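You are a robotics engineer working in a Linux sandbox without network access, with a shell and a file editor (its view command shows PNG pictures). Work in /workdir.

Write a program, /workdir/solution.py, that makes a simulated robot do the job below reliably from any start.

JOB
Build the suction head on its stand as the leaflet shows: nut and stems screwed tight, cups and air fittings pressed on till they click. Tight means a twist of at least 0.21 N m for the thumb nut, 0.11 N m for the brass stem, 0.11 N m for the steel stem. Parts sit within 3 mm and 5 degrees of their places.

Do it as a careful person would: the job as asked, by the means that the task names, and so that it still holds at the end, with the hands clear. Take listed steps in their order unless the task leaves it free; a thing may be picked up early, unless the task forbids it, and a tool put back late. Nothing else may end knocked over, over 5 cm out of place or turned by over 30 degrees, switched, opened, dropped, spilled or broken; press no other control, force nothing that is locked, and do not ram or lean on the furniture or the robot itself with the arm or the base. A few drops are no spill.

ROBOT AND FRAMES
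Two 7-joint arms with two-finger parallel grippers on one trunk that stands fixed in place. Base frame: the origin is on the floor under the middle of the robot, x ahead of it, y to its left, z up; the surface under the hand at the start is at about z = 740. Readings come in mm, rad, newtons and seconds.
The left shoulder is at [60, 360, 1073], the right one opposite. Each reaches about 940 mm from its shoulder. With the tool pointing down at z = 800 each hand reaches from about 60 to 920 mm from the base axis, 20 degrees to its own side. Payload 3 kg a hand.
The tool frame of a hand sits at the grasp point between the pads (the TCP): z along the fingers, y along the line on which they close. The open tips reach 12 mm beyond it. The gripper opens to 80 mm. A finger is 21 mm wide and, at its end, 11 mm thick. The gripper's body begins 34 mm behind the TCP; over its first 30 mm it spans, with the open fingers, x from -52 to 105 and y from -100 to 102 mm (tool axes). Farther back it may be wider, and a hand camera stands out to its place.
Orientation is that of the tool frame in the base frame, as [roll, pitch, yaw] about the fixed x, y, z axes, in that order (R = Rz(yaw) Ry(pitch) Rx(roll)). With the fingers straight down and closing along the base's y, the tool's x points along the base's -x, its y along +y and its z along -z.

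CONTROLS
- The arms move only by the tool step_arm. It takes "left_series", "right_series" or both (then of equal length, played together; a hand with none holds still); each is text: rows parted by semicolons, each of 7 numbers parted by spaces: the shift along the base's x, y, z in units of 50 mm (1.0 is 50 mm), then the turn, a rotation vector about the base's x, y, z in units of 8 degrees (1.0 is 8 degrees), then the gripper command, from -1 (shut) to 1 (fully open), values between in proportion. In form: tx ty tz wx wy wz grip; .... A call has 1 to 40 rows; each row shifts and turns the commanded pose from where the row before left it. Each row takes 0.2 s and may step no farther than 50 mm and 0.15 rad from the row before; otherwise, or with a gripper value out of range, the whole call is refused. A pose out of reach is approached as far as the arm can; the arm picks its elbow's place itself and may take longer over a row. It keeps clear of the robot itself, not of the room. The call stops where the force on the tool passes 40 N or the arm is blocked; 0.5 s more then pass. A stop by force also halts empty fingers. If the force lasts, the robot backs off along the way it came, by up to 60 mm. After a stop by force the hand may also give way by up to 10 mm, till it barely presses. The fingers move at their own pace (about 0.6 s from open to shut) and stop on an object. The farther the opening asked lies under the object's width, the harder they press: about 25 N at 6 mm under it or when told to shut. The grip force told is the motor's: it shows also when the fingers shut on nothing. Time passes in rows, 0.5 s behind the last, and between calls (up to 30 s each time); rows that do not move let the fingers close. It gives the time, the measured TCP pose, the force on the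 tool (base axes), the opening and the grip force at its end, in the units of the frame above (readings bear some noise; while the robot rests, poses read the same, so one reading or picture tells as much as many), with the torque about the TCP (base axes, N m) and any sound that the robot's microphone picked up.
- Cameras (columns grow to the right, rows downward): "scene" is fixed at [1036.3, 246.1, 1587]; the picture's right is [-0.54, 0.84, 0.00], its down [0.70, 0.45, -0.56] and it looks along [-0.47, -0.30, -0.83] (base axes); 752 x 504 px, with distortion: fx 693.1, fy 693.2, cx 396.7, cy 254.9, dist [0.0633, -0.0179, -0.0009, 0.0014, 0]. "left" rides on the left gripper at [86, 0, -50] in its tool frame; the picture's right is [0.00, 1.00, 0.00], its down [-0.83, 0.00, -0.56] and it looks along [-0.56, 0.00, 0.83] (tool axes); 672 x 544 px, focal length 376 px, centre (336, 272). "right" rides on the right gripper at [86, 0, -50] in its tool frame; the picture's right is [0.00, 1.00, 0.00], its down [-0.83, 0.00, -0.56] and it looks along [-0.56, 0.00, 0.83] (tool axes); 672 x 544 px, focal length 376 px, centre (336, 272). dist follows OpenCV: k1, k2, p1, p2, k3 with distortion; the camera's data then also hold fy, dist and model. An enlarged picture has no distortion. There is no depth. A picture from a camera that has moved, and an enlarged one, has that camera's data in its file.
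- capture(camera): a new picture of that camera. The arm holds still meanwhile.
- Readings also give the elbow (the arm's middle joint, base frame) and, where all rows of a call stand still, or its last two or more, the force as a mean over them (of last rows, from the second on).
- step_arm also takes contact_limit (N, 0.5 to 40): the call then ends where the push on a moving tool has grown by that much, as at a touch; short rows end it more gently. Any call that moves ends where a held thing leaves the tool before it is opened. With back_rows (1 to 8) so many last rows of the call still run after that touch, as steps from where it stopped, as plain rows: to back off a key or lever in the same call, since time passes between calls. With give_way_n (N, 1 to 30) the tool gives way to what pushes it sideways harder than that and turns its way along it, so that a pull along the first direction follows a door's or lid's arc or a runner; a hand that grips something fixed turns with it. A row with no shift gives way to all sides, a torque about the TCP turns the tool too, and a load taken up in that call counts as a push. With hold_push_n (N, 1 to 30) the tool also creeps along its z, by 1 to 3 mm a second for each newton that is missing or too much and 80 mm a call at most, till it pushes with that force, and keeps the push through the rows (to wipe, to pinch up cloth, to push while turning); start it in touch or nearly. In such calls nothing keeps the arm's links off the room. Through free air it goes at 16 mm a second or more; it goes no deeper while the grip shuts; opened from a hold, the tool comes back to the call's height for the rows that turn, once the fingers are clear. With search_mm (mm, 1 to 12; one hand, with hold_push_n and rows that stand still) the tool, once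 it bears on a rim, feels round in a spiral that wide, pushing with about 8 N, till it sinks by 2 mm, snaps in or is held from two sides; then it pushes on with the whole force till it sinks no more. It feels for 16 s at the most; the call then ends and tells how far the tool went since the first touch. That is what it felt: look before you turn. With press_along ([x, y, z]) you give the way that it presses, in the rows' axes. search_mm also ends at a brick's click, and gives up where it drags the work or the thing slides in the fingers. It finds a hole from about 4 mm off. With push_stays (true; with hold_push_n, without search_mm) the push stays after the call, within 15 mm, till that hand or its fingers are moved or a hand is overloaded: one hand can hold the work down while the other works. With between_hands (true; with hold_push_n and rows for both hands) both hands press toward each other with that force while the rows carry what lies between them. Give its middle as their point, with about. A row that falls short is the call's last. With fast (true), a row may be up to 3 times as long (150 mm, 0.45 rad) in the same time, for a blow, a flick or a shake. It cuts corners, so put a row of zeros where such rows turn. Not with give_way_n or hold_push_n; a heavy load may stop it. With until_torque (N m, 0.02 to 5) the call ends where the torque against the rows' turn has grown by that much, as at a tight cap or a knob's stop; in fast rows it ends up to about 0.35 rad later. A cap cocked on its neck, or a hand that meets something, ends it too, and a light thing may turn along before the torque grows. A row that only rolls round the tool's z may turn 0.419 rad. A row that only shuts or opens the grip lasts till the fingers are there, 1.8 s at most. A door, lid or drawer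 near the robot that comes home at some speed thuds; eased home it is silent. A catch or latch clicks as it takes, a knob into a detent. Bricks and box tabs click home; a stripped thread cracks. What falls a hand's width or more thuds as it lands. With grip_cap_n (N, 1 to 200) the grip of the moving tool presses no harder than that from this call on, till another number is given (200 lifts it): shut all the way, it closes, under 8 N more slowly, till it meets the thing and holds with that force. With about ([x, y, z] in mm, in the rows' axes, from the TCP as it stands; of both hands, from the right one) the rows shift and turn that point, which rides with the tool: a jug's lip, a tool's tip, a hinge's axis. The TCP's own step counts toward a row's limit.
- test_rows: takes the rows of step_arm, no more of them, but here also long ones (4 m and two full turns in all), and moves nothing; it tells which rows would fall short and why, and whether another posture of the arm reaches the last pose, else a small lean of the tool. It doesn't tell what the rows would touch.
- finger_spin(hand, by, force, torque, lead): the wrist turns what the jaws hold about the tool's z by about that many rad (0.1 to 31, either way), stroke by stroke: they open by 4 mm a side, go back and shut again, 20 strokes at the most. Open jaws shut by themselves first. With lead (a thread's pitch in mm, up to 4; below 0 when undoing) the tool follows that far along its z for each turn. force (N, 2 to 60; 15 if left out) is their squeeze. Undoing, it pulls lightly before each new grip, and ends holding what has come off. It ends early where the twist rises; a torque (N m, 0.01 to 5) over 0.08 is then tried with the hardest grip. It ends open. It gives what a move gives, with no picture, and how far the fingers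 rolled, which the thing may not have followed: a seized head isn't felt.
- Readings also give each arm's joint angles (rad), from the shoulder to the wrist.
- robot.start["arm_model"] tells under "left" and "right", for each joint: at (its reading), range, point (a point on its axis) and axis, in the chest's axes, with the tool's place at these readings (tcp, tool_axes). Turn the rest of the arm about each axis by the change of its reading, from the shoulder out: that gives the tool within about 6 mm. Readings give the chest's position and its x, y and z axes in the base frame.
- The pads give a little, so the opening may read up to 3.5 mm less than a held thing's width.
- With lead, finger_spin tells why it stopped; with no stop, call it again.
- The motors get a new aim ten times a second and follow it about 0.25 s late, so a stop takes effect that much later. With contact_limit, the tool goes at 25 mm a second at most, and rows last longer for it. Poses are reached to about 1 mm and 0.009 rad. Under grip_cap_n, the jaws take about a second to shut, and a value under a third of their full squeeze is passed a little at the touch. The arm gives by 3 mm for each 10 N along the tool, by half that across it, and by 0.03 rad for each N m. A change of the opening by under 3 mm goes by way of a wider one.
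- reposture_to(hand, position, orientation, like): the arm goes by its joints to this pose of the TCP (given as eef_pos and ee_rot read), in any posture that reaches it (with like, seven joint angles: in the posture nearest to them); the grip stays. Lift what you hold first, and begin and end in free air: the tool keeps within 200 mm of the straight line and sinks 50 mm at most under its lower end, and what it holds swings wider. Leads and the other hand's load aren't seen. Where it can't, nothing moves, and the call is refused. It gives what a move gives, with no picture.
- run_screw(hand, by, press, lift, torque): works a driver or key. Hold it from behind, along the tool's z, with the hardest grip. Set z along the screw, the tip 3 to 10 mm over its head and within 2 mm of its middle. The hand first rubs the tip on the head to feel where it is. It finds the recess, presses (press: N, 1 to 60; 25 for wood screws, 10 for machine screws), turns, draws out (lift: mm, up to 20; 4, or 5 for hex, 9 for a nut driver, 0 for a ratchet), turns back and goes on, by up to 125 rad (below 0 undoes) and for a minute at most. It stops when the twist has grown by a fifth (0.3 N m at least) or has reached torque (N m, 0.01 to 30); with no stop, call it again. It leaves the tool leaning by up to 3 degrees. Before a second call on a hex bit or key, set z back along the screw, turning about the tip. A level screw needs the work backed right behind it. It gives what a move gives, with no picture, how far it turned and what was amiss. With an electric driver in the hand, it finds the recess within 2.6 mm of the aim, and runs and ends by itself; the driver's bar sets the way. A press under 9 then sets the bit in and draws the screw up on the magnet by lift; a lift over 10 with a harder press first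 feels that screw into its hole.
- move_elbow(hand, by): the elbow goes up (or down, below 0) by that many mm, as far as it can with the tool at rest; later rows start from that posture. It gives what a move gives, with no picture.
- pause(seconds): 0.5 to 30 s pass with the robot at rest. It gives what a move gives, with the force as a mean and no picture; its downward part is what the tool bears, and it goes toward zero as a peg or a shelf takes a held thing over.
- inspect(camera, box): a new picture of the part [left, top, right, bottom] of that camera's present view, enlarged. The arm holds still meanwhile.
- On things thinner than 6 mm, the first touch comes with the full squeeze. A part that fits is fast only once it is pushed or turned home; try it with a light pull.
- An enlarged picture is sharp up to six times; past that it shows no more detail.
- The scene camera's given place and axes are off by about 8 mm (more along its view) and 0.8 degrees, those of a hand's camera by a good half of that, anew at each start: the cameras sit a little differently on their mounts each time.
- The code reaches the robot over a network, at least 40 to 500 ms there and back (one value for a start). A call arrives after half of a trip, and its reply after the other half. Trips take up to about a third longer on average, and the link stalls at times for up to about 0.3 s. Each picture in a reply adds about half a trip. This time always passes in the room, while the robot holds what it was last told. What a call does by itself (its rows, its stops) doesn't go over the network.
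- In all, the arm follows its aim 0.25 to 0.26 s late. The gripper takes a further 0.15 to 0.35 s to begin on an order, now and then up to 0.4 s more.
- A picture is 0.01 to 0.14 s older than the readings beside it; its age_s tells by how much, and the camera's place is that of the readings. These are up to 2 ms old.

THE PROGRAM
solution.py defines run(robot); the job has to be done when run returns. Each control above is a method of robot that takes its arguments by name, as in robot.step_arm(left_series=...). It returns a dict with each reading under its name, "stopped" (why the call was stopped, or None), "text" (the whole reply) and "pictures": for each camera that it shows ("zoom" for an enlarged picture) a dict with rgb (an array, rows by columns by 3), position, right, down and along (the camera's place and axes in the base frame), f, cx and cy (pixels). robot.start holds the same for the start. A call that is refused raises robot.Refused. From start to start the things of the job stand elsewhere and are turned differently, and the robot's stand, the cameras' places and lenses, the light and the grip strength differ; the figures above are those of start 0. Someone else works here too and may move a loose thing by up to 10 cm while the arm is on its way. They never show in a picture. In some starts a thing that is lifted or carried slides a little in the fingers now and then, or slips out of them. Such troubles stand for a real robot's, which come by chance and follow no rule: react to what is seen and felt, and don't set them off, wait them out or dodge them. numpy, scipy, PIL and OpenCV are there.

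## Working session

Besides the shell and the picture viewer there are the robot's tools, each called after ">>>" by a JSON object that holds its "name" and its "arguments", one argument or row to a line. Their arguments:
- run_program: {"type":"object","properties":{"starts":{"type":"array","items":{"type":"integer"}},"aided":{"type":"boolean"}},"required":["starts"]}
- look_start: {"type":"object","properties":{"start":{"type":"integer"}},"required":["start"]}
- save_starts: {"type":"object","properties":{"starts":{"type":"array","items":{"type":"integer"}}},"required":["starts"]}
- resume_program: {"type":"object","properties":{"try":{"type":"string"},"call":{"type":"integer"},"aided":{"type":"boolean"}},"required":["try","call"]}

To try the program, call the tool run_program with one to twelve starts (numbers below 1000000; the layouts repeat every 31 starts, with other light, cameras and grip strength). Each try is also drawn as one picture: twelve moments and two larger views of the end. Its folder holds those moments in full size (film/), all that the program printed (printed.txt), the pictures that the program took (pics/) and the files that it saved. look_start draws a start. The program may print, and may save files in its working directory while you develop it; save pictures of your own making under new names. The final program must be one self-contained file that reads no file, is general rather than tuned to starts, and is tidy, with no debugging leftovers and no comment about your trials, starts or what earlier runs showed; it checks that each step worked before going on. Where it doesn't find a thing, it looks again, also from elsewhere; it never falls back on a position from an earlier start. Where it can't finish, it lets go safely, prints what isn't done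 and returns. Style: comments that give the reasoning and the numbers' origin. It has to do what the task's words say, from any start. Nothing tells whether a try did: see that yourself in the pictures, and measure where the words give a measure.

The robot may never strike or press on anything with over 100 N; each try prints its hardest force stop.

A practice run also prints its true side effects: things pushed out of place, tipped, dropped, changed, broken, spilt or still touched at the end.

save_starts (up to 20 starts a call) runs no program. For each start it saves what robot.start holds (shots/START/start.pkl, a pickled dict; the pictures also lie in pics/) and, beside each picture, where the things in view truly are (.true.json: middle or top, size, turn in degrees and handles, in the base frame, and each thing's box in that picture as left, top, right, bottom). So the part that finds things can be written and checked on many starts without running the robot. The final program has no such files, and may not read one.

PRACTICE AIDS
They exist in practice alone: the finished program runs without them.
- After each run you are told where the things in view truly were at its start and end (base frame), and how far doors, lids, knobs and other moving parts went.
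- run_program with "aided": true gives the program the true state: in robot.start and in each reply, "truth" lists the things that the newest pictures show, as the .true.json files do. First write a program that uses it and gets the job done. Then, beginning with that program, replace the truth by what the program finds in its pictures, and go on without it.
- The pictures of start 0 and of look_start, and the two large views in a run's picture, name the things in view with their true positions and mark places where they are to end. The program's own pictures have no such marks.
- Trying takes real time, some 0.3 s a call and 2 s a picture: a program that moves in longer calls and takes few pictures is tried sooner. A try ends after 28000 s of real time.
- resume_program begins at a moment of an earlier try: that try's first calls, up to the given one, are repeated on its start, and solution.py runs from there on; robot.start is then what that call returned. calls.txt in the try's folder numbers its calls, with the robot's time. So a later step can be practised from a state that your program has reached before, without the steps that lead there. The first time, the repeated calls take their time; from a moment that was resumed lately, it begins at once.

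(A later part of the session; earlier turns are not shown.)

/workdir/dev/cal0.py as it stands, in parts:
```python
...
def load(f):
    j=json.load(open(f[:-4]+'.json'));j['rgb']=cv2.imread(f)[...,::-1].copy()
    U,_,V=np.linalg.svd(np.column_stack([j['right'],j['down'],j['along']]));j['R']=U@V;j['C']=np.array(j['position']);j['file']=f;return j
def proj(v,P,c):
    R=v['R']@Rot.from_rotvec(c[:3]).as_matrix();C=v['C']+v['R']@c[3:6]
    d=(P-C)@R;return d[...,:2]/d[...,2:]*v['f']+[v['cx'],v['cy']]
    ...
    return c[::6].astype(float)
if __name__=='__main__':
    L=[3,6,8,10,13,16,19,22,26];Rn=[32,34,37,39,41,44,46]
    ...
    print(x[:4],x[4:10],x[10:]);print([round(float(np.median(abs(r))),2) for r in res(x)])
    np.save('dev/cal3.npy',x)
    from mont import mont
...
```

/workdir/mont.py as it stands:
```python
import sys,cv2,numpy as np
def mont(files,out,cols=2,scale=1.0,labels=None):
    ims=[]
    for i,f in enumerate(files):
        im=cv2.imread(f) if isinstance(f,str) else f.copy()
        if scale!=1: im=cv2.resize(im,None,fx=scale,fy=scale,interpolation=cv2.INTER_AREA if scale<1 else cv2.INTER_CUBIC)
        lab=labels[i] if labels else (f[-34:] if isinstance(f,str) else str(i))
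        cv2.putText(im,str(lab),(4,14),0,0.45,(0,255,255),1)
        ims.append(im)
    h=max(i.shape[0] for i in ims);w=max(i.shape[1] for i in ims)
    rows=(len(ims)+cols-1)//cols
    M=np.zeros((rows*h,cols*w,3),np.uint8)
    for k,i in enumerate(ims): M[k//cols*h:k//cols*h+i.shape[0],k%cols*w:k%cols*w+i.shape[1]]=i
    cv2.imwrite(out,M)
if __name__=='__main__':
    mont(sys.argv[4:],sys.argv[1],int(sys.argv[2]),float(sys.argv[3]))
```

View /workdir/v/a.png

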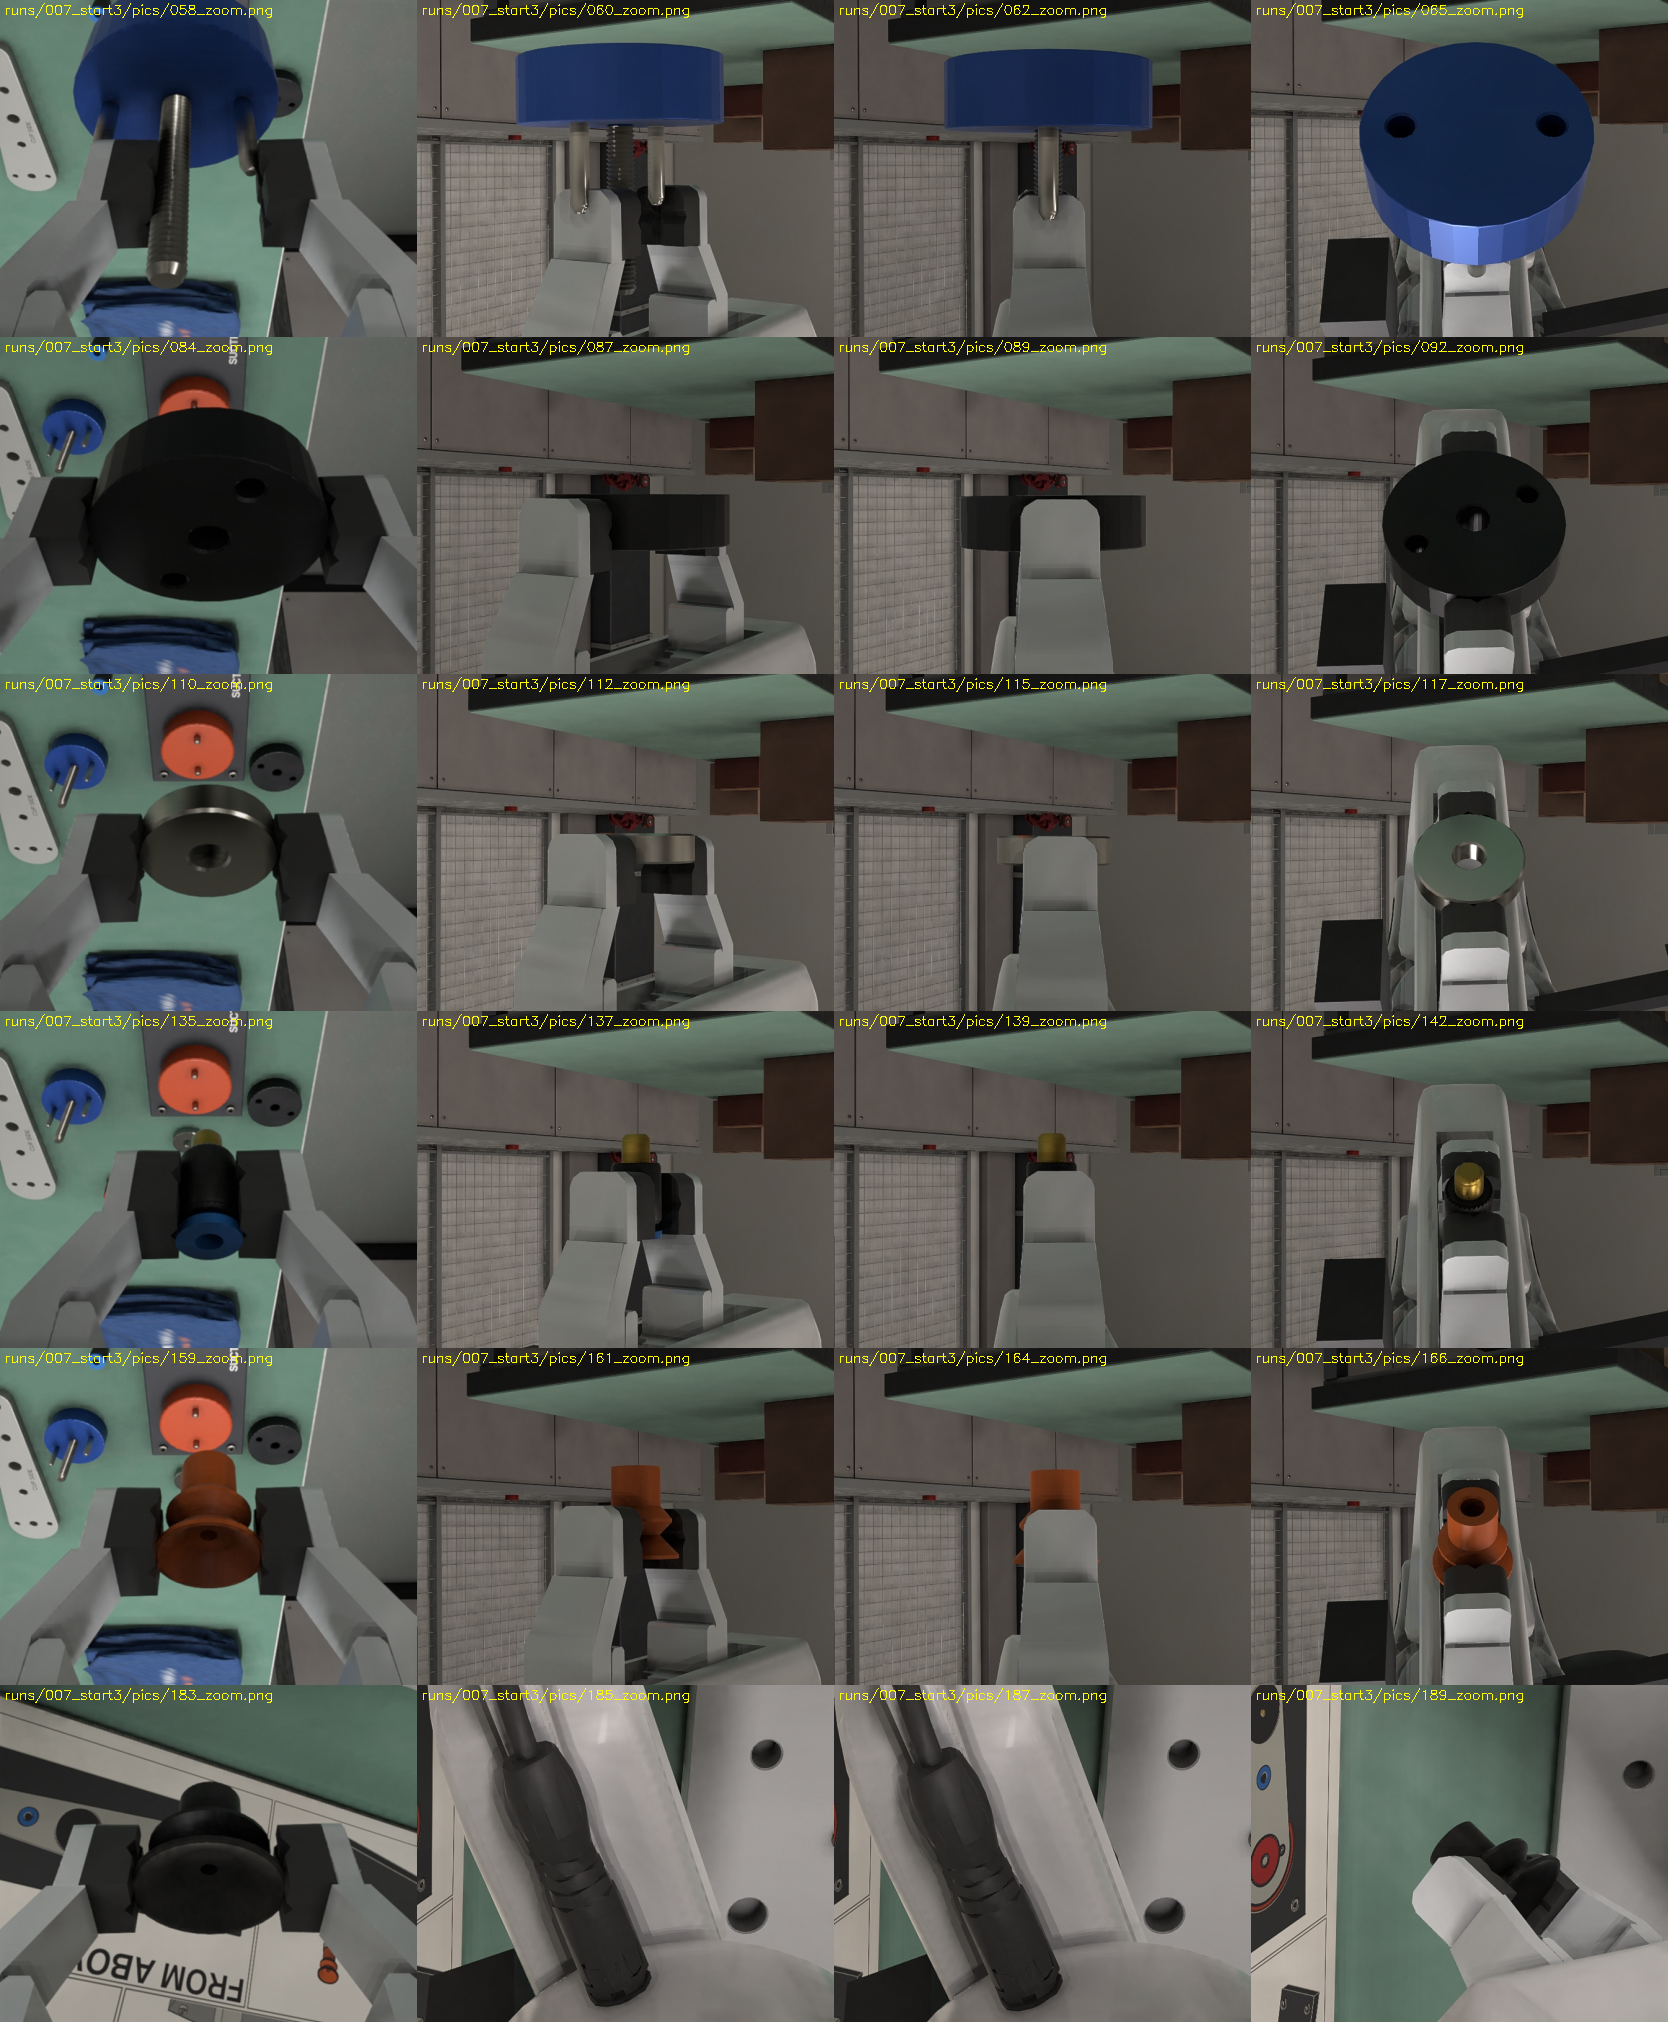

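```bash
cd /workdir; echo $PYTHONPATH; cp mont.py dev/; python3 dev/cal0.py
```

```text
[684.251  49.684 767.765  31.487] [ 0.012  0.009 -0.001 -1.393  6.169 -2.03 ] [-0.006 -0.001  0.003 -3.193 -3.544 -8.404]
[0.31, 0.91, 0.19, 4.48, 0.43, 0.18, 0.15, 1.17, 0.31, 0.22, 0.28, 0.32, 0.29, 0.48, 0.22, 0.67]
```

```bash
cd /workdir; cat > dev/g1.py <<'E'
from cal0 import *
x=np.load('dev/cal3.npy');c=x[4:10]
def ortho(v,c,O,ex,ey,xr,yr,s,grid=10):
    U,W=np.meshgrid(np.arange(xr[0],xr[1],1/s),np.arange(yr[1],yr[0],-1/s))
    q=proj(v,np.array(O)+U[...,None]*np.array(ex)+W[...,None]*np.array(ey),c)-.5
    im=cv2.remap(v['rgb'][...,::-1].copy(),q[...,0].astype('f4'),q[...,1].astype('f4'),cv2.INTER_CUBIC)
    im=(255*(im/255.)**.7).astype('u1');o=im.copy()
    for g in range(int(np.ceil(xr[0]/grid))*grid,int(xr[1])+1,grid):
        u=int(round((g-xr[0])*s));cv2.line(o,(u,0),(u,im.shape[0]),(0,255,255),1);cv2.putText(im,str(g),(u+1,im.shape[0]-3),0,.35,(0,255,255));cv2.putText(o,str(g),(u+1,im.shape[0]-3),0,.35,(0,255,255))
    for g in range(int(np.ceil(yr[0]/grid))*grid,int(yr[1])+1,grid):
        u=int(round((yr[1]-g)*s));cv2.line(o,(0,u),(im.shape[1],u),(0,255,255),1);cv2.putText(im,str(g),(1,u-1),0,.35,(0,255,255));cv2.putText(o,str(g),(1,u-1),0,.35,(0,255,255))
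    return cv2.addWeighted(im,.75,o,.25,0)
if __name__=='__main__':
    from mont import mont
    a=load('runs/005_start3/pics/029_zoom.png');b=load('runs/005_start3/pics/027_zoom.png');t=load('runs/005_start3/pics/031_zoom.png')
    ims=[ortho(a,c,[684.25,49.7,750],[-1,0,0],[0,-1,0],(-50,230),(-55,55),5),ortho(b,c,[766,-134,750],[-1,.0175,0],[-.0175,-1,0],(-140,140),(-35,35),5),ortho(t,c,[684.25,49.7,756],[-1,0,0],[0,-1,0],(90,370),(70,210),5)]
    cv2.imwrite('v/a.png',np.vstack(ims))
E
python3 dev/g1.py
```

```text
(no output)
```

View /workdir/v/a.png

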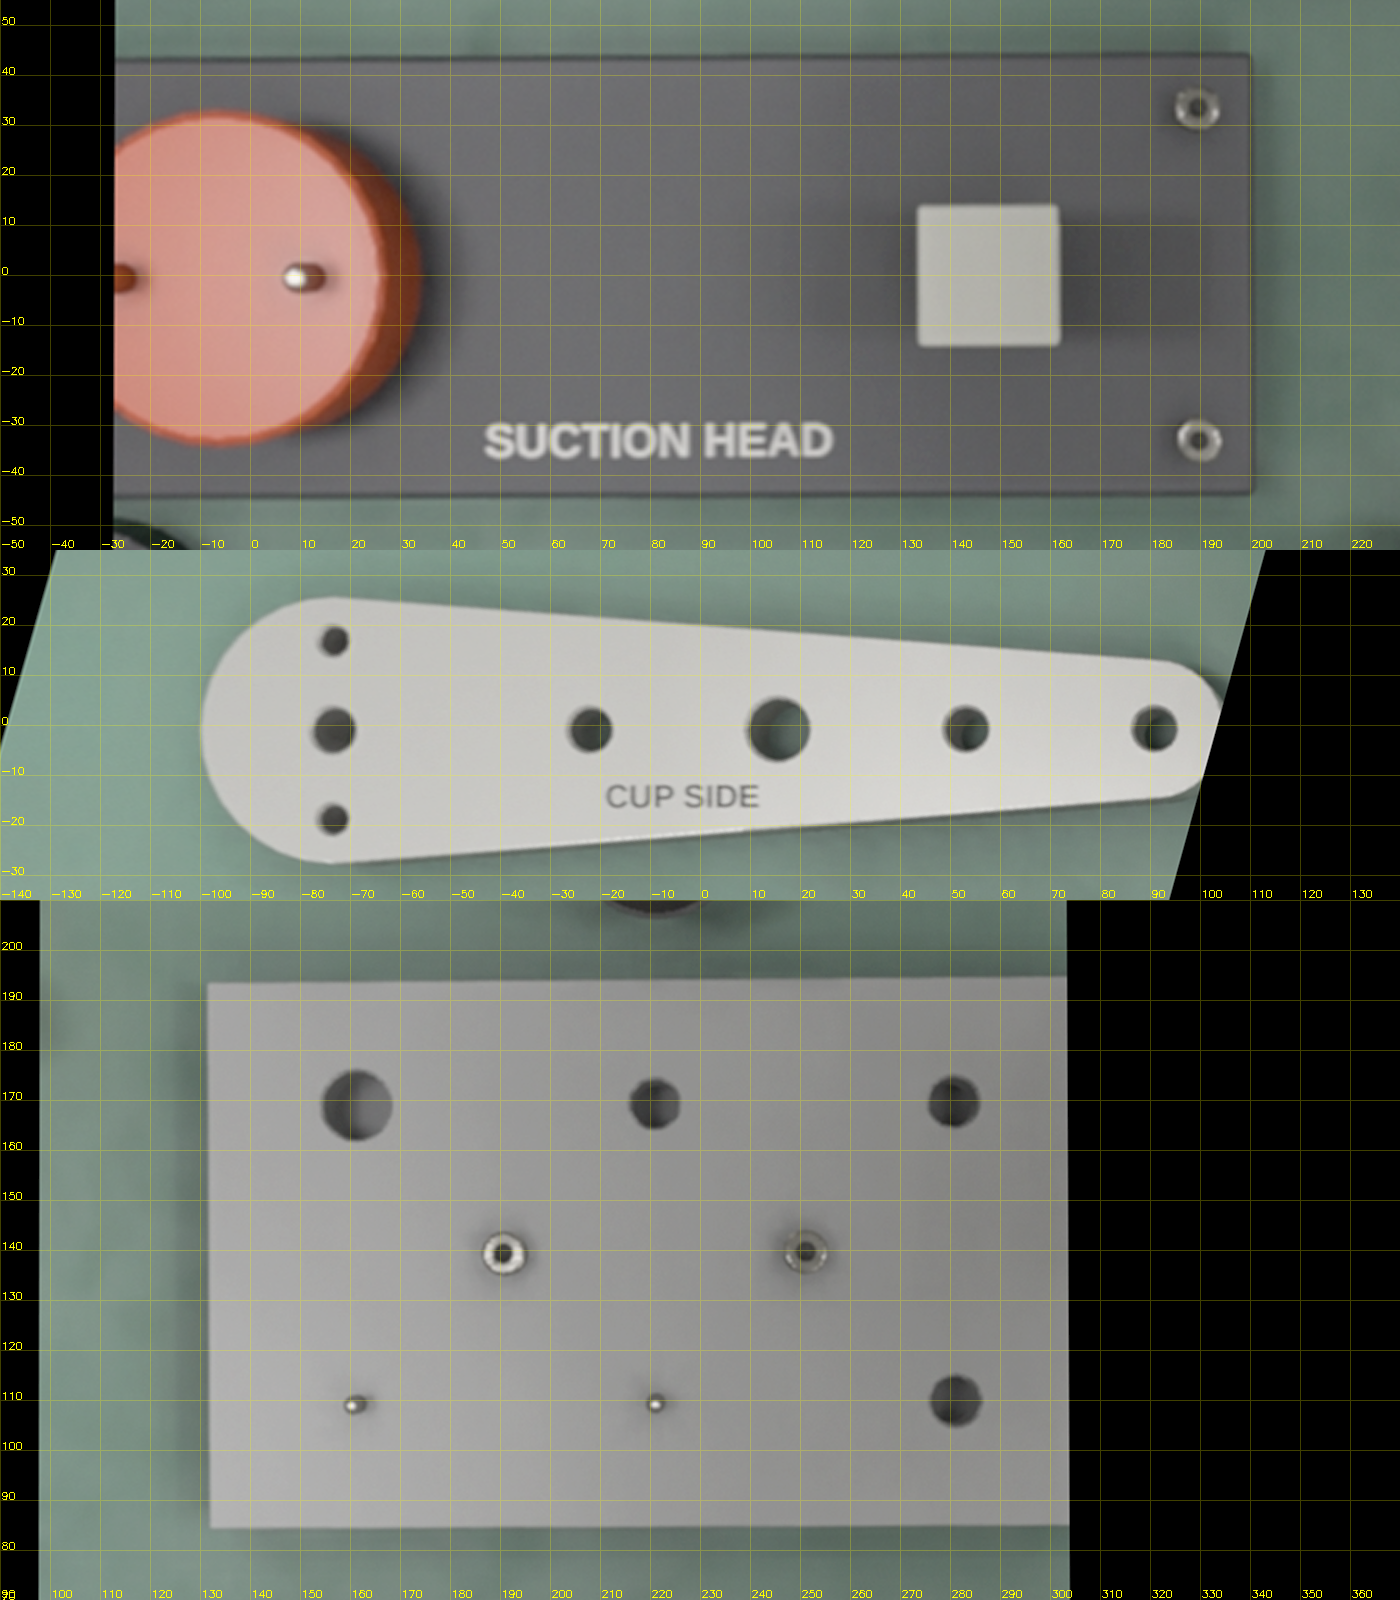

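```bash
cd /workdir; cat > src/10_geometry.py <<'E'
# ---------------------------------------------------------------------------
# Geometry: poses and solids. Lengths are mm, angles rad, forces N.
# ---------------------------------------------------------------------------

UP = np.array([0.0, 0.0, 1.0])


def turn(vector):
    """Rotation matrix of a rotation vector."""
    return cv2.Rodrigues(np.asarray(vector, float).reshape(3, 1))[0]


def turn_of(matrix):
    """Rotation vector of a rotation matrix."""
    return Rotation.from_matrix(matrix).as_rotvec()


def unit(vector):
    vector = np.asarray(vector, float)
    return vector / np.maximum(np.linalg.norm(vector, axis=-1, keepdims=True), 1e-9)


def length(vector):
    return float(np.linalg.norm(vector))


def level(angle):
    """The horizontal direction at this angle from the base's x."""
    return np.array([np.cos(angle), np.sin(angle), 0.0])


def bearing(vector):
    return float(np.arctan2(vector[1], vector[0]))


def wrap(angle, period=2 * np.pi):
    return (angle + period / 2) % period - period / 2


def angle_between(a, b):
    return float(np.arccos(np.clip(unit(a) @ unit(b), -1, 1)))


def swing(a, b):
    """The shortest rotation that takes direction a to direction b."""
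    axis = np.cross(a, b)
    if length(axis) < 1e-9:
        axis = np.cross(a, [0.6, 0.8, 0.1])
    return turn(unit(axis) * angle_between(a, b))


class Pose:
    """A place p and axes R (as columns)."""

    def __init__(self, p=(0, 0, 0), R=None):
        self.p = np.array(p, float)
        self.R = np.eye(3) if R is None else np.array(R, float)

    def __matmul__(self, other):
        return Pose(self.p + self.R @ other.p, self.R @ other.R)

    def inverse(self):
        return Pose(-self.R.T @ self.p, self.R.T)

    def out(self, points):
        return np.asarray(points, float) @ self.R.T + self.p

    def into(self, points):
        return (np.asarray(points, float) - self.p) @ self.R

    def shifted(self, by):
        return Pose(self.p + by, self.R)

    def raised(self, by):
        return Pose(self.p + UP * by, self.R)

    def turned(self, vector, about=None):
        about = self.p if about is None else about
        R = turn(vector)
        return Pose(about + R @ (self.p - about), R @ self.R)

    def toward(self, other, share):
        return Pose(self.p + (other.p - self.p) * share,
                    turn(turn_of(other.R @ self.R.T) * share) @ self.R)

    @property
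    def axis(self):
        return self.R[:, 2]

    @property
    def yaw(self):
        return bearing(self.R[:, 0])

    @property
    def tilt(self):
        return angle_between(self.axis, UP)


def upright(p, yaw=0.0):
    return Pose(p, turn(UP * yaw))


def circle(radius, centre, spacing=1.5):
    """Points and tangents round a level circle."""
    count = int(np.clip(2 * np.pi * radius / spacing, 14, 72))
    a = np.arange(count) * 2 * np.pi / count
    c, s, zero = np.cos(a), np.sin(a), np.zeros(count)
    return np.c_[c, s, zero] * radius + centre, np.c_[-s, c, zero]


def segment(a, b, spacing=1.5):
    """Points and tangents along a straight edge, its ends left out."""
    a, b = np.array(a, float), np.array(b, float)
    count = int(np.clip(length(b - a) / spacing, 1, 36))
    share = (np.arange(count)[:, None] + 0.5) / count
    return a + (b - a) * share, np.tile(unit(b - a), (count, 1))


def joined(pieces):
    return tuple(np.concatenate(column) for column in zip(*pieces))


class Lathe:
    """A turned solid. Its outline runs from the axis at the bottom to the axis at the top, as
    (radius, height, colour of the face that begins there)."""

    CELL, RIM = 0.2, 14.0

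    def __init__(self, outline, at=(0, 0), smooth=()):
        self.rh = np.array([point[:2] for point in outline], float)
        self.colours = [point[2] for point in outline[:-1]]
        self.at = np.array([at[0], at[1], 0.0])
        self.rings = [circle(r, self.at + UP * h) for k, (r, h) in enumerate(self.rh)
                      if r > 0 and k not in smooth]
        self.low = np.array([0.0, self.rh[:, 1].min() - self.RIM])
        self.high = self.rh.max(0) + self.RIM
        r, h = np.meshgrid(*(np.arange(a, b + self.CELL, self.CELL) for a, b in zip(self.low, self.high)),
                           indexing="ij")
        gap, inside = np.full(r.shape, np.inf), np.zeros(r.shape, bool)
        for (r0, h0), (r1, h1) in zip(self.rh, self.rh[1:]):
            share = np.clip(((r - r0) * (r1 - r0) + (h - h0) * (h1 - h0))
                            / ((r1 - r0) ** 2 + (h1 - h0) ** 2), 0, 1)
            gap = np.minimum(gap, np.hypot(r - r0 - share * (r1 - r0), h - h0 - share * (h1 - h0)))
            if h0 != h1:
                inside ^= ((h0 > h) != (h1 > h)) & (r < r0 + (h - h0) * (r1 - r0) / (h1 - h0))
        self.field = np.where(inside, -gap, gap).astype(np.float32)

    def distance(self, points):
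        r = np.hypot(points[..., 0] - self.at[0], points[..., 1] - self.at[1])
        h = points[..., 2]
        rc, hc = np.minimum(r, self.high[0]), np.clip(h, self.low[1], self.high[1])
        near = self.field[(rc / self.CELL + 0.5).astype(int), ((hc - self.low[1]) / self.CELL + 0.5).astype(int)]
        return near + np.hypot(r - rc, h - hc)

    def edges(self, eye):
        """Its rings, and the lines where each face turns away from the eye."""
        pieces, eye = list(self.rings), eye - self.at
        for (r0, h0), (r1, h1) in zip(self.rh, self.rh[1:]):
            if abs(h1 - h0) > 1.4:
                cosine = (r0 + (r1 - r0) / (h1 - h0) * (eye[2] - h0)) / max(np.hypot(*eye[:2]), 1e-6)
                for side in (-1, 1) if abs(cosine) < 0.95 else ():
                    way = level(bearing(eye) + side * np.arccos(cosine))
                    pieces.append(segment(self.at + way * r0 + UP * h0, self.at + way * r1 + UP * h1))
        return joined(pieces)

    def skin(self, spacing):
        points, colours = [], []
        for a, b, colour in zip(self.rh, self.rh[1:], self.colours):
            for r, h, _ in segment([*a, 0], [*b, 0], spacing)[0]:
                count = max(3, int(2 * np.pi * r / spacing))
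                angles = np.arange(count) * 2 * np.pi / count + h
                points += [self.at + level(angle) * r + UP * h for angle in angles]
                colours += [colour] * count
        return np.array(points), np.array(colours)


class Slab:
    """A convex outline (counter-clockwise) drawn out from one height to another."""

    def __init__(self, outline, bottom, top, colour):
        self.corners = np.array(outline, float)
        self.bottom, self.top, self.colour = bottom, top, colour
        sides = np.roll(self.corners, -1, 0) - self.corners
        self.normals = unit(np.c_[sides[:, 1], -sides[:, 0]])
        self.offsets = (self.normals * self.corners).sum(1)
        self.lines = joined([segment([*a, z], [*(a + side), z], 3) for z in (bottom, top)
                             for a, side in zip(self.corners, sides)]
                            + [segment([*a, bottom], [*a, top], 3) for a in self.corners if len(sides) == 4])

    def distance(self, points):
        across = (points[..., :2] @ self.normals.T - self.offsets).max(-1)
        along = np.maximum(self.bottom - points[..., 2], points[..., 2] - self.top)
        return np.minimum(np.maximum(across, along), 0) + np.hypot(np.maximum(across, 0), np.maximum(along, 0))

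    def edges(self, eye):
        return self.lines

    def skin(self, spacing):
        low, high = self.corners.min(0), self.corners.max(0)
        grid = np.stack(np.meshgrid(*(np.arange(a + spacing / 2, b, spacing) for a, b in zip(low, high))), -1)
        grid = grid[(grid @ self.normals.T - self.offsets).max(-1) < -1]
        points = [np.c_[grid, np.full(len(grid), z)] for z in (self.bottom, self.top)]
        for z in segment([0, 0, self.bottom], [0, 0, self.top], spacing)[0][:, 2]:
            points += [segment([*a, z], [*b, z], spacing)[0]
                       for a, b in zip(self.corners, np.roll(self.corners, -1, 0))]
        points = np.concatenate(points)
        return points, np.array([self.colour] * len(points))


def box(x0, x1, y0, y1, bottom, top, colour="any"):
    return Slab([(x0, y0), (x1, y0), (x1, y1), (x0, y1)], bottom, top, colour)


def peg(radius, bottom, top, at, tip=1.5):
    """A steel pin with a tapered tip."""
    return Lathe([(0, bottom, "any"), (radius, bottom, "any"), (radius, top - tip, "any"),
                  (radius - 0.7 * tip, top, "any"), (0, top)], at, smooth=(2,))


class Shape:
    """Solids that belong together, and the mouths of holes in them as (radius, x, y, z)."""

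    def __init__(self, solids, holes=(), spacing=4.0):
        self.solids = solids
        self.holes = [circle(hole[0], np.array(hole[1:], float), 1.0) for hole in holes]
        points, colours = joined([solid.skin(spacing) for solid in solids])
        outer = self.distance(points) > -0.3
        self.points, self.colours = points[outer], colours[outer]
        self.middle = (self.points.min(0) + self.points.max(0)) / 2
        self.radius = np.linalg.norm(self.points - self.middle, axis=1).max() + 2

    def distance(self, points):
        return np.min([solid.distance(points) for solid in self.solids], axis=0)

    def edges(self, eye):
        return joined([solid.edges(eye) for solid in self.solids] + self.holes)


class Thing:
    """A shape at a pose."""

    def __init__(self, shape, pose):
        self.shape, self.pose = shape, pose

    @property
    def middle(self):
        return self.pose.out(self.shape.middle)

    @property
    def points(self):
        return self.pose.out(self.shape.points)

    def distance(self, points):
        return self.shape.distance(self.pose.into(points))

    def gap(self, points):
        """Least distance to any of the points; only those near the thing are tried."""
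        rough = np.linalg.norm(points - self.middle, axis=-1) - self.shape.radius
        near = rough < 30
        return float(self.distance(points[near]).min()) if near.any() else float(rough.min())

    def hides(self, points, eye):
        """Which of the points the thing hides from the eye: their sight lines are walked."""
        ways = unit(eye - points)
        along = ((self.middle - points) * ways).sum(1)
        half = self.shape.radius ** 2 - ((self.middle - points) ** 2).sum(1) + along ** 2
        half = np.sqrt(np.maximum(half, 0))
        begin = np.maximum(along - half, 0.5)
        end = np.minimum(along + half, np.linalg.norm(eye - points, axis=1))
        hidden = np.zeros(len(points), bool)
        walking = np.flatnonzero(begin < end)
        while len(walking):
            gap = self.distance(points[walking] + ways[walking] * begin[walking, None])
            hidden[walking] = gap < -0.25
            begin[walking] += np.maximum(gap, 0.8)
            walking = walking[~hidden[walking] & (begin[walking] < end[walking])]
        return hidden


def in_sight(points, eye, things):
    seen = np.ones(len(points), bool)
    for thing in things:
        seen[seen] = ~thing.hides(points[seen], eye)
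    return seen


E
cat > src/00_head.py <<'E'
"""Builds the suction head on its stand."""

import itertools

import cv2
import numpy as np
from scipy import ndimage
from scipy.spatial.transform import Rotation

E
cat > src/20_shapes.py <<'E'
# ---------------------------------------------------------------------------
# The things of the job. Sizes are measured on the things themselves; z = 0 is each part's foot.
# ---------------------------------------------------------------------------

PLATE_TOP, SEAT_TOP, POST_TOP = 10.0, 30.0, 62.0
STAND = Shape([
    box(-45, 201, -44, 44, 0, PLATE_TOP, "slate"),
    Lathe([(0, PLATE_TOP, "orange"), (31.5, PLATE_TOP, "orange"), (31.5, SEAT_TOP, "orange"), (0, SEAT_TOP)]),
    peg(3, SEAT_TOP, SEAT_TOP + 9, (20, 0)), peg(3, SEAT_TOP, SEAT_TOP + 9, (-20, 0)),
    box(135, 159, -12, 12, PLATE_TOP, POST_TOP, "pale")], spacing=7)

E
cat > src/30_vision.py <<'E'
# ---------------------------------------------------------------------------
# Vision: models are laid over the pictures and moved till their edges meet those seen.
# ---------------------------------------------------------------------------

class Camera:
    """What is learnt about one camera: how it really sits on its mount, and its colour cast."""

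    def __init__(self):
        self.error = Pose()
        self.cast = None


class View:
    """One picture and the place it was taken from."""

    def __init__(self, picture, camera, screens=()):
        u, _, v = np.linalg.svd(np.column_stack([picture[key] for key in ("right", "down", "along")]))
        self.told = Pose(picture["position"], u @ v)
        self.camera, self.screens = camera, list(screens)
        self.f = float(picture["f"])
        self.centre = np.array([picture["cx"], picture["cy"]], float) - 0.5
        self.rgb = cv2.GaussianBlur(picture["rgb"].astype(np.float32), (0, 0), 0.8)
        self.size = np.array(self.rgb.shape[1::-1])

    @property
    def pose(self):
        return self.told @ self.camera.error

    def pixels(self, points):
        local = self.pose.into(points)
        return local[..., :2] / np.maximum(local[..., 2:], 1e-3) * self.f + self.centre

    def holds(self, pixels, margin=2):
        return ((pixels >= margin) & (pixels <= self.size - 1 - margin)).all(-1)

    def scale(self, point):
        """Pixels to the mm at a point."""
        return self.f / max(self.pose.into(point)[2], 1.0)

    def outline(self, thing, others=()):
        """The thing's edge points that this view should show, their pixels, and the edges' normals there."""
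        eye = self.pose.p
        points, tangents = thing.shape.edges(thing.pose.into(eye))
        points, tangents = thing.pose.out(points), tangents @ thing.pose.R.T
        pixels = self.pixels(points)
        keep = self.holds(pixels)
        keep[keep] = in_sight(points[keep], eye, [thing, *others, *self.screens])
        along = unit(self.pixels(points[keep] + 0.2 * tangents[keep]) - pixels[keep])
        return points[keep], pixels[keep], along[:, ::-1] * [1, -1]


def sample(image, pixels):
    """An image's values at a 2-d array of pixel positions."""
    return cv2.remap(image, pixels.astype(np.float32), None, cv2.INTER_LINEAR, borderMode=cv2.BORDER_REPLICATE)


def edge_offsets(view, pixels, normals, reach):
    """How far along each normal (pixels) the nearest clear edge lies, and how clear it is (0 to 1)."""
    steps = np.arange(-np.ceil(reach) - 2, np.ceil(reach) + 2.1)
    lines = pixels[:, None] + normals[:, None] * steps[:, None]
    along = (normals[:, ::-1] * [1, -1])[:, None]
    profile = sum(sample(view.rgb, lines + along * side) for side in (-2, -1, 0, 1, 2)) / 5
    slope = np.linalg.norm(profile[:, 2:] - profile[:, :-2], axis=2)
    # Contrast counts against the brightness round it, so that black on dark grey is an edge too.
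    contrast = slope / (profile[:, 1:-1].mean(2) + 30)
    clear = contrast / (contrast + 0.1)
    peaks = (slope[:, 1:-1] >= slope[:, :-2]) & (slope[:, 1:-1] >= slope[:, 2:])
    best = (peaks * clear[:, 1:-1] * np.exp(-0.7 * (steps[2:-2] / reach) ** 2)).argmax(1) + 1
    rows = np.arange(len(best))
    a, b, c = slope[rows, best - 1], slope[rows, best], slope[rows, best + 1]
    fraction = np.clip(0.5 * (a - c) / np.minimum(a - 2 * b + c, -1e-6), -0.5, 0.5)
    return steps[1:-1][best] + fraction, np.where(peaks[rows, best - 1] & (b > 3), clear[rows, best], 0)


def fit(thing, views, freedom, reaches=(2.0, 1.2, 0.8, 0.5, 0.4), others=(), cameras=()):
    """Moves a thing (and corrects the cameras named) till its edges lie on the pictures' edges.

    freedom: how far the thing may plausibly be off, as mm along and rad about the base axes.
    reaches: how far (mm) an edge is looked for, round by round.
    Returns the share of its edges that were found in the pictures."""
    first, count, share = thing.pose, 6 + 6 * len(cameras), 0.0
    pivot = thing.shape.middle
    # A hand camera's mount is off by about 5 mm and 0.5 degrees (task sheet).
    stiffness = 1 / np.maximum(np.r_[freedom, ([6.0] * 3 + [0.012] * 3) * len(cameras)], 1e-5) ** 2
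    for reach in reaches:
        rows, gaps, weights, widths, total = [], [], [], [], 0
        for view in views:
            points, pixels, normals = view.outline(thing, others)
            if len(points) < 6:
                continue
            scale, pose = view.scale(thing.middle), view.pose
            width = max(reach * scale, 2.0)
            offsets, clear = edge_offsets(view, pixels, normals, width)
            local = pose.into(points)
            slope = np.c_[normals, -(normals * local[:, :2]).sum(1) / local[:, 2]] * (view.f / local[:, 2:])
            outer = slope @ pose.R.T
            row = np.zeros((len(points), count))
            row[:, :6] = np.c_[outer, np.cross(points - thing.middle, outer)]
            if view.camera in cameras:
                k = 6 + 6 * cameras.index(view.camera)
                row[:, k:k + 6] = np.c_[-slope, np.cross(slope, local)]
            # Neighbouring edge points err together, so each counts as good to 0.4 mm plus a pixel only.
            rows.append(row)
            gaps.append(offsets)
            weights.append(clear / (0.4 * scale + 1) ** 2)
            widths.append(np.full(len(points), width))
            total += len(points)
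        if not rows:
            return 0.0
        rows, gaps, weights, widths = map(np.concatenate, (rows, gaps, weights, widths))
        drift = np.concatenate([thing.middle - first.out(pivot), turn_of(thing.pose.R @ first.R.T)]
                               + [np.r_[camera.error.p, turn_of(camera.error.R)] for camera in cameras])
        step = np.zeros(count)
        for tightness in (1.0, 1.5, 2.0, 2.5):
            trust = weights / (1 + (tightness * (gaps - rows @ step) / widths) ** 2) ** 2
            step = np.linalg.solve((rows.T * trust) @ rows + np.diag(stiffness),
                                   (rows.T * trust) @ gaps - stiffness * drift)
        thing.pose = thing.pose.turned(step[3:6], thing.middle).shifted(step[:3])
        for k, camera in enumerate(cameras, 1):
            camera.error = camera.error @ Pose(step[6 * k:6 * k + 3], turn(step[6 * k + 3:6 * k + 6]))
        share = float(((weights > 0) & (np.abs(gaps - rows @ step) < 0.75 * widths)).sum() / total)
    return share


E
cat > build.sh <<'E'
#!/bin/bash
# usage: build.sh [extra dev files]
cd /workdir; cat src/*.py > dev/sol.py; cat dev/sol.py "$@" > solution.py
E
chmod +x build.sh; cat > dev/util.py <<'E'
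import json,glob,pickle,sys,time
from sol import *
from mont import mont
np.set_printoptions(precision=3,suppress=True,linewidth=200)
def pic(f):
    j=json.load(open(f[:-4]+'.json'));j['rgb']=cv2.imread(f)[...,::-1].copy();return j
def draw(view,things,others=(),crop=None,gamma=.7,size=None):
    im=(255*(np.clip(view.rgb,0,255)/255)**gamma).astype('u1')[...,::-1].copy()
    k=1;o=np.zeros(2)
    if crop is not None:
        c=view.pixels(crop[0]);h=crop[1]*view.scale(crop[0])/2;k=(size or 400)/(2*h);o=c-h
        im=cv2.warpAffine(im,np.array([[k,0,-o[0]*k],[0,k,-o[1]*k]]),(size or 400,)*2,flags=cv2.INTER_CUBIC)
    for t in things:
        _,px,n=view.outline(t,[x for x in list(things)+list(others) if x is not t])
        for u in (px-o)*k: cv2.circle(im,tuple((u*8).astype(int)),8,(0,255,0),-1,cv2.LINE_AA,3)
    return im
def dims(make,x0,views,pose,freedom,cameras=(),rounds=4,reach=(1.,.6,.4,.4),sig=1.):
    """fit shape parameters"""
    x=np.array(x0,float);t=Thing(make(x),pose)
    for it in range(rounds):
        t.shape=make(x);fit(t,views,freedom,(reach[it],)*2,cameras=cameras)
        S=[make(x+np.eye(len(x))[i]*.01) for i in range(len(x))]
        J=[];G=[];W=[]
        for v in views:
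            eye=t.pose.into(v.pose.p);P,T=t.shape.edges(eye);Q,px,n=v.outline(t)
            if len(Q)<6: continue
            idx=np.linalg.norm(t.pose.out(P)[None]-Q[:,None],axis=2).argmin(1)
            sc=v.scale(t.middle);off,cl=edge_offsets(v,px,n,max(2,reach[it]*sc))
            cols=[]
            for s in S:
                P2=s.edges(eye)[0]
                cols.append(((v.pixels(t.pose.out(P2[idx]))-px)*n).sum(1)/.01/sc if len(P2)==len(P) else np.zeros(len(px)))
            for i in range(3):
                cols.append(((v.pixels(Q+np.eye(3)[i]*.01)-px)*n).sum(1)/.01/sc*(freedom[i]>.01))
            J.append(np.array(cols).T);G.append(off/sc);W.append(cl)
        J,G,W=map(np.concatenate,(J,G,W));d=np.zeros(J.shape[1])
        for k in range(6):
            w=W/(1+((G-J@d)/(reach[it]/2))**2)**2
            d=np.linalg.solve((J.T*w)@J+np.eye(len(d))*.1/sig**2,(J.T*w)@G)
        x+=d[:len(x)];t.pose=t.pose.shifted(d[len(x):])
    t.shape=make(x);print('share',fit(t,views,freedom,(.4,),cameras=cameras));return x,t
E
cat > dev/g2.py <<'E'
from util import *
x=np.load('dev/cal3.npy');cl,cr=Camera(),Camera()
cl.error=Pose(x[7:10],turn(x[4:7]));cr.error=Pose(x[13:16],turn(x[10:13]))
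L=[3,6,8,10,13,14,16,19,20,22,23,26,27];Rn=[32,34,37,39,41,44,46]
V=[View(pic(f'runs/007_start3/pics/{i:03d}_zoom.png'),cl if i in L else cr) for i in L+Rn]+[View(pic(f'runs/005_start3/pics/{i:03d}_zoom.png'),cl) for i in (23,29)]
def make(x):
    a,b,w,pt,R,st,px,ph,pr,q0,q1,qw,qt=x
    return Shape([box(a,b,-w,w,0,pt),Lathe([(0,pt,'o'),(R,pt,'o'),(R,st,'o'),(0,st)]),peg(pr,st,ph,(px,0)),peg(pr,st,ph,(-px,0)),box(q0,q1,-qw,qw,pt,qt)],spacing=30)
x0=[-45.1,201.1,44.1,10.1,31.5,29.1,18.1,38.1,2.6,135.1,159.1,12.1,61.1]
t=Thing(make(x0),upright([684.25,49.7,739],np.pi));t0=time.time()
print(fit(t,V,[5,5,5,0,0,.05],(4,3,3,2,2,1.5,1),cameras=[cl,cr]),time.time()-t0)
x,t=dims(make,x0,V,t.pose,[5,5,5,0,0,.05],[cl,cr],rounds=7,reach=(3,2,1.5,1,.6,.4,.4))
print(x,t.pose.p,t.pose.yaw)
for c in(cl,cr):print(c.error.p,turn_of(c.error.R))
pickle.dump((cl,cr),open('dev/cams3.pkl','wb'))
mont([draw(V[i],[t]) for i in (0,5,7,8,12,17)],'v/a.png',3,.8)
E
./build.sh; python3 dev/g2.py
```

```text
0.8999719022197247 3.2939388751983643
share 0.7620807276861853
[-46.127 198.806  44.563  10.274  31.82   29.998  17.915  38.643   2.93  134.814 158.301  11.936  62.374] [683.968  49.608 739.164] -3.138975076114283
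[-0.505  5.171 -3.053] [0.007 0.005 0.002]
[ -3.134  -2.446 -10.056] [-0.    -0.001  0.003]
```

View /workdir/v/a.png

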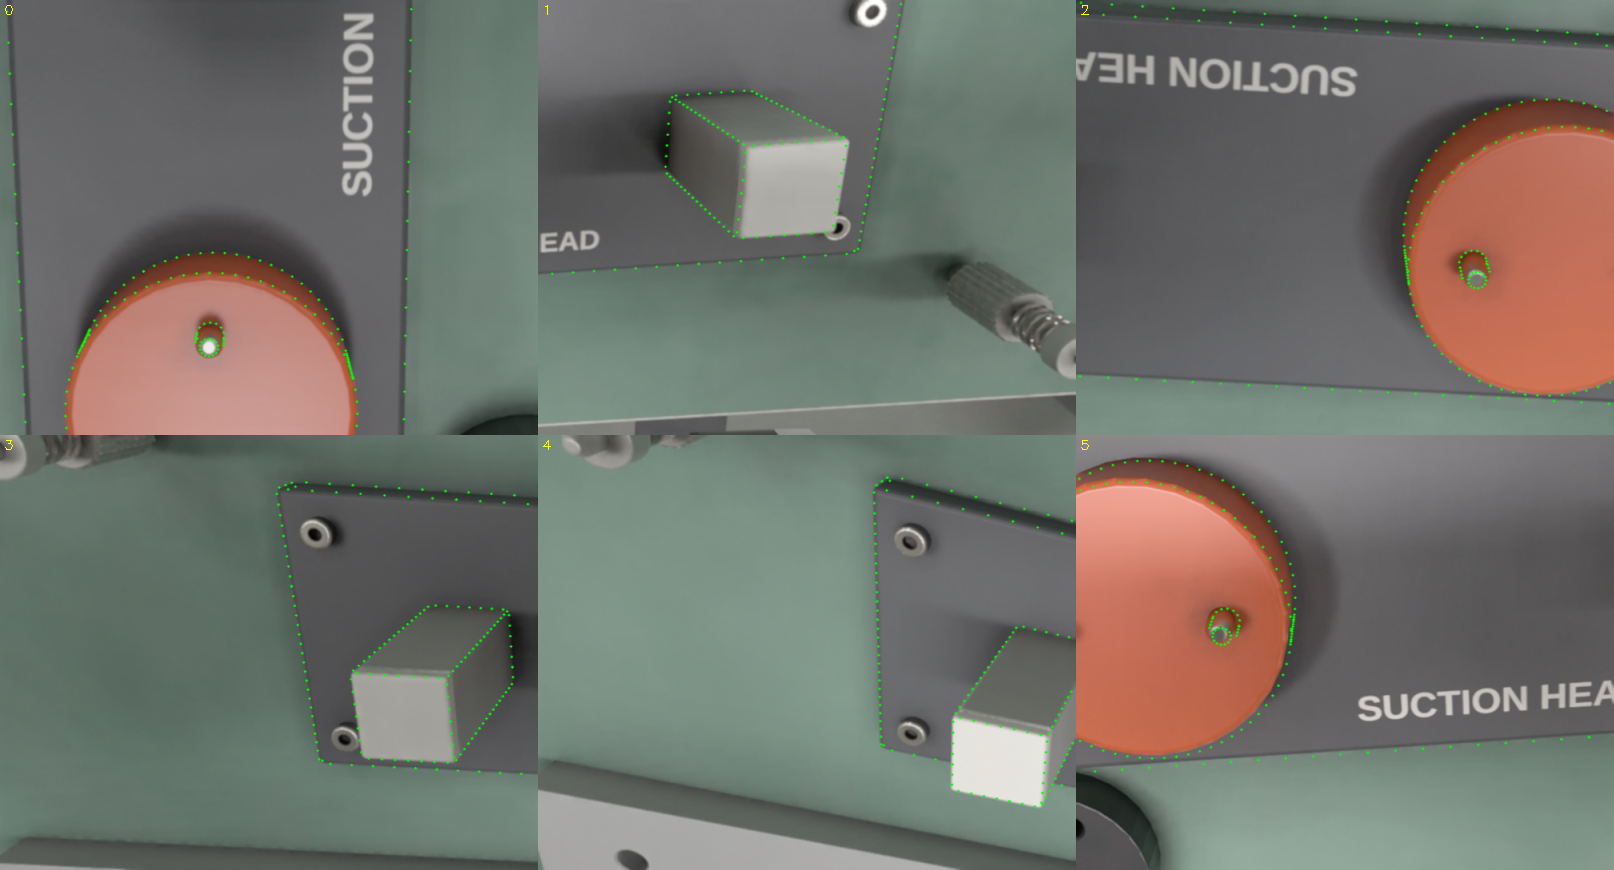

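```bash
cd /workdir; cat > dev/g2.py <<'E'
from util import *
cl,cr=pickle.load(open('dev/cams3.pkl','rb'))
L=[3,6,8,10,13,14,16,19,20,22,23,26,27];Rn=[32,34,37,39,41,44,46]
V=[View(pic(f'runs/007_start3/pics/{i:03d}_zoom.png'),cl if i in L else cr) for i in L+Rn]+[View(pic(f'runs/005_start3/pics/{i:03d}_zoom.png'),cl) for i in (23,29)]
def make(x):
    a,b,w,pt,R,st,px,ph,pr,q0,q1,qw,qt,c1,c2,sx0,sx1,sy,sz,sr=x
    return Shape([box(a,b,-w,w,0,pt),Lathe([(0,pt,'o'),(R,pt,'o'),(R,st-c1,'o'),(R-c2,st,'o'),(0,st)]),peg(pr,st,ph,(px,0)),peg(pr,st,ph,(-px,0)),box(q0,q1,-qw,qw,pt,qt)],holes=[(sr,u,v,sz) for u in(sx0,sx1) for v in(-sy,sy)],spacing=30)
x0=[-46.1,199.1,44.6,10.1,32,30.1,18.1,38.6,2.9,134.8,158.3,12.1,62.1,1.1,1.1,-35,189,34,14,2.]
t=Thing(make(x0),upright([684,49.6,739.3],-3.139))
x,t=dims(make,x0,V,t.pose,[5,5,5,0,0,.05],[cl,cr],rounds=7,reach=(1.5,1,1,.6,.6,.4,.4))
print(x,t.pose.p,t.pose.yaw)
for c in(cl,cr):print(c.error.p,turn_of(c.error.R))
for i,v in enumerate(V):
    u=Thing(t.shape,t.pose);s=fit(u,[v],[3,3,0,0,0,0],(1.5,1,.6,.4,.4));print(i,round(s,2),u.pose.p-t.pose.p,v.told.p,np.degrees(bearing(v.told.R[:,0])).round()-90)
E
python3 dev/g2.py
```

```text
share 0.7597840755735492
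[-46.173 198.858  44.578  10.188  31.835  30.895  17.954  38.585   2.949 134.854 158.343  11.936  62.326   0.976   1.513 -35.845 187.607  32.937  14.989   1.934] [684.004  49.603 739.326] -3.1388463097334784
[-0.516  5.23  -3.185] [0.007 0.006 0.001]
[ -3.251  -2.322 -10.344] [-0.    -0.001  0.003]
0 0.92 [ 0.069 -0.     0.   ] [ 587.1   59.6 1015.9] 0.0
1 0.8 [-0.857  0.082 -0.   ] [497.7 -27.1 976. ] 0.0
2 0.93 [-0.019 -0.246 -0.   ] [ 562.7  152.6 1010.8] 0.0
3 0.94 [ 0.023  0.094 -0.   ] [ 628.9   49.3 1027.8] 52.0
4 0.94 [-0.198 -0.095 -0.   ] [630.9 -24.8 973.1] 86.0
5 0.77 [-0.811 -0.005 -0.   ] [630.9 -24.8 973.1] 86.0
6 0.94 [ 0.1   -0.056 -0.   ] [578.3  62.4 962.6] 0.0
7 0.85 [-0.113  0.39  -0.   ] [ 630.6  158.8 1001.5] -86.0
8 0.93 [ 0.071 -0.072  0.   ] [ 630.6  158.8 1001.7] -86.0
9 0.93 [ 0.148  0.493 -0.   ] [ 672.9  142.4 1010.7] -149.0
10 0.94 [ 0.011 -0.052 -0.   ] [ 673.   142.5 1010.7] -149.0
11 0.78 [ 0.054 -0.058 -0.   ] [ 596.5  213.6 1001.9] -75.0
12 0.86 [-0.111 -0.082  0.   ] [ 596.5  213.6 1001.9] -75.0
13 0.9 [ 0.104 -0.011  0.   ] [ 588.1   60.7 1014.3] 0.0
14 0.83 [-0.751 -0.23  -0.   ] [495.1 -28.1 978.1] 0.0
15 0.94 [0.085 0.01  0.   ] [ 559.1  139.9 1006.4] 0.0
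16 0.94 [-0.295  0.091  0.   ] [ 559.5  137.5 1006. ] 1.0
17 0.96 [ 0.706 -0.871 -0.   ] [631.8 -23.7 973.4] 86.0
18 0.92 [0.004 0.006 0.   ] [579.4  61.7 961.5] 0.0
19 0.98 [ 0.347  0.766 -0.   ] [601.2 152.4 999.6] -69.0
20 0.81 [0.173 0.025 0.   ] [420.   50.4 953.3] 0.0
21 0.77 [-0.525 -0.045 -0.   ] [ 528.1   49.1 1090.1] 0.0
```

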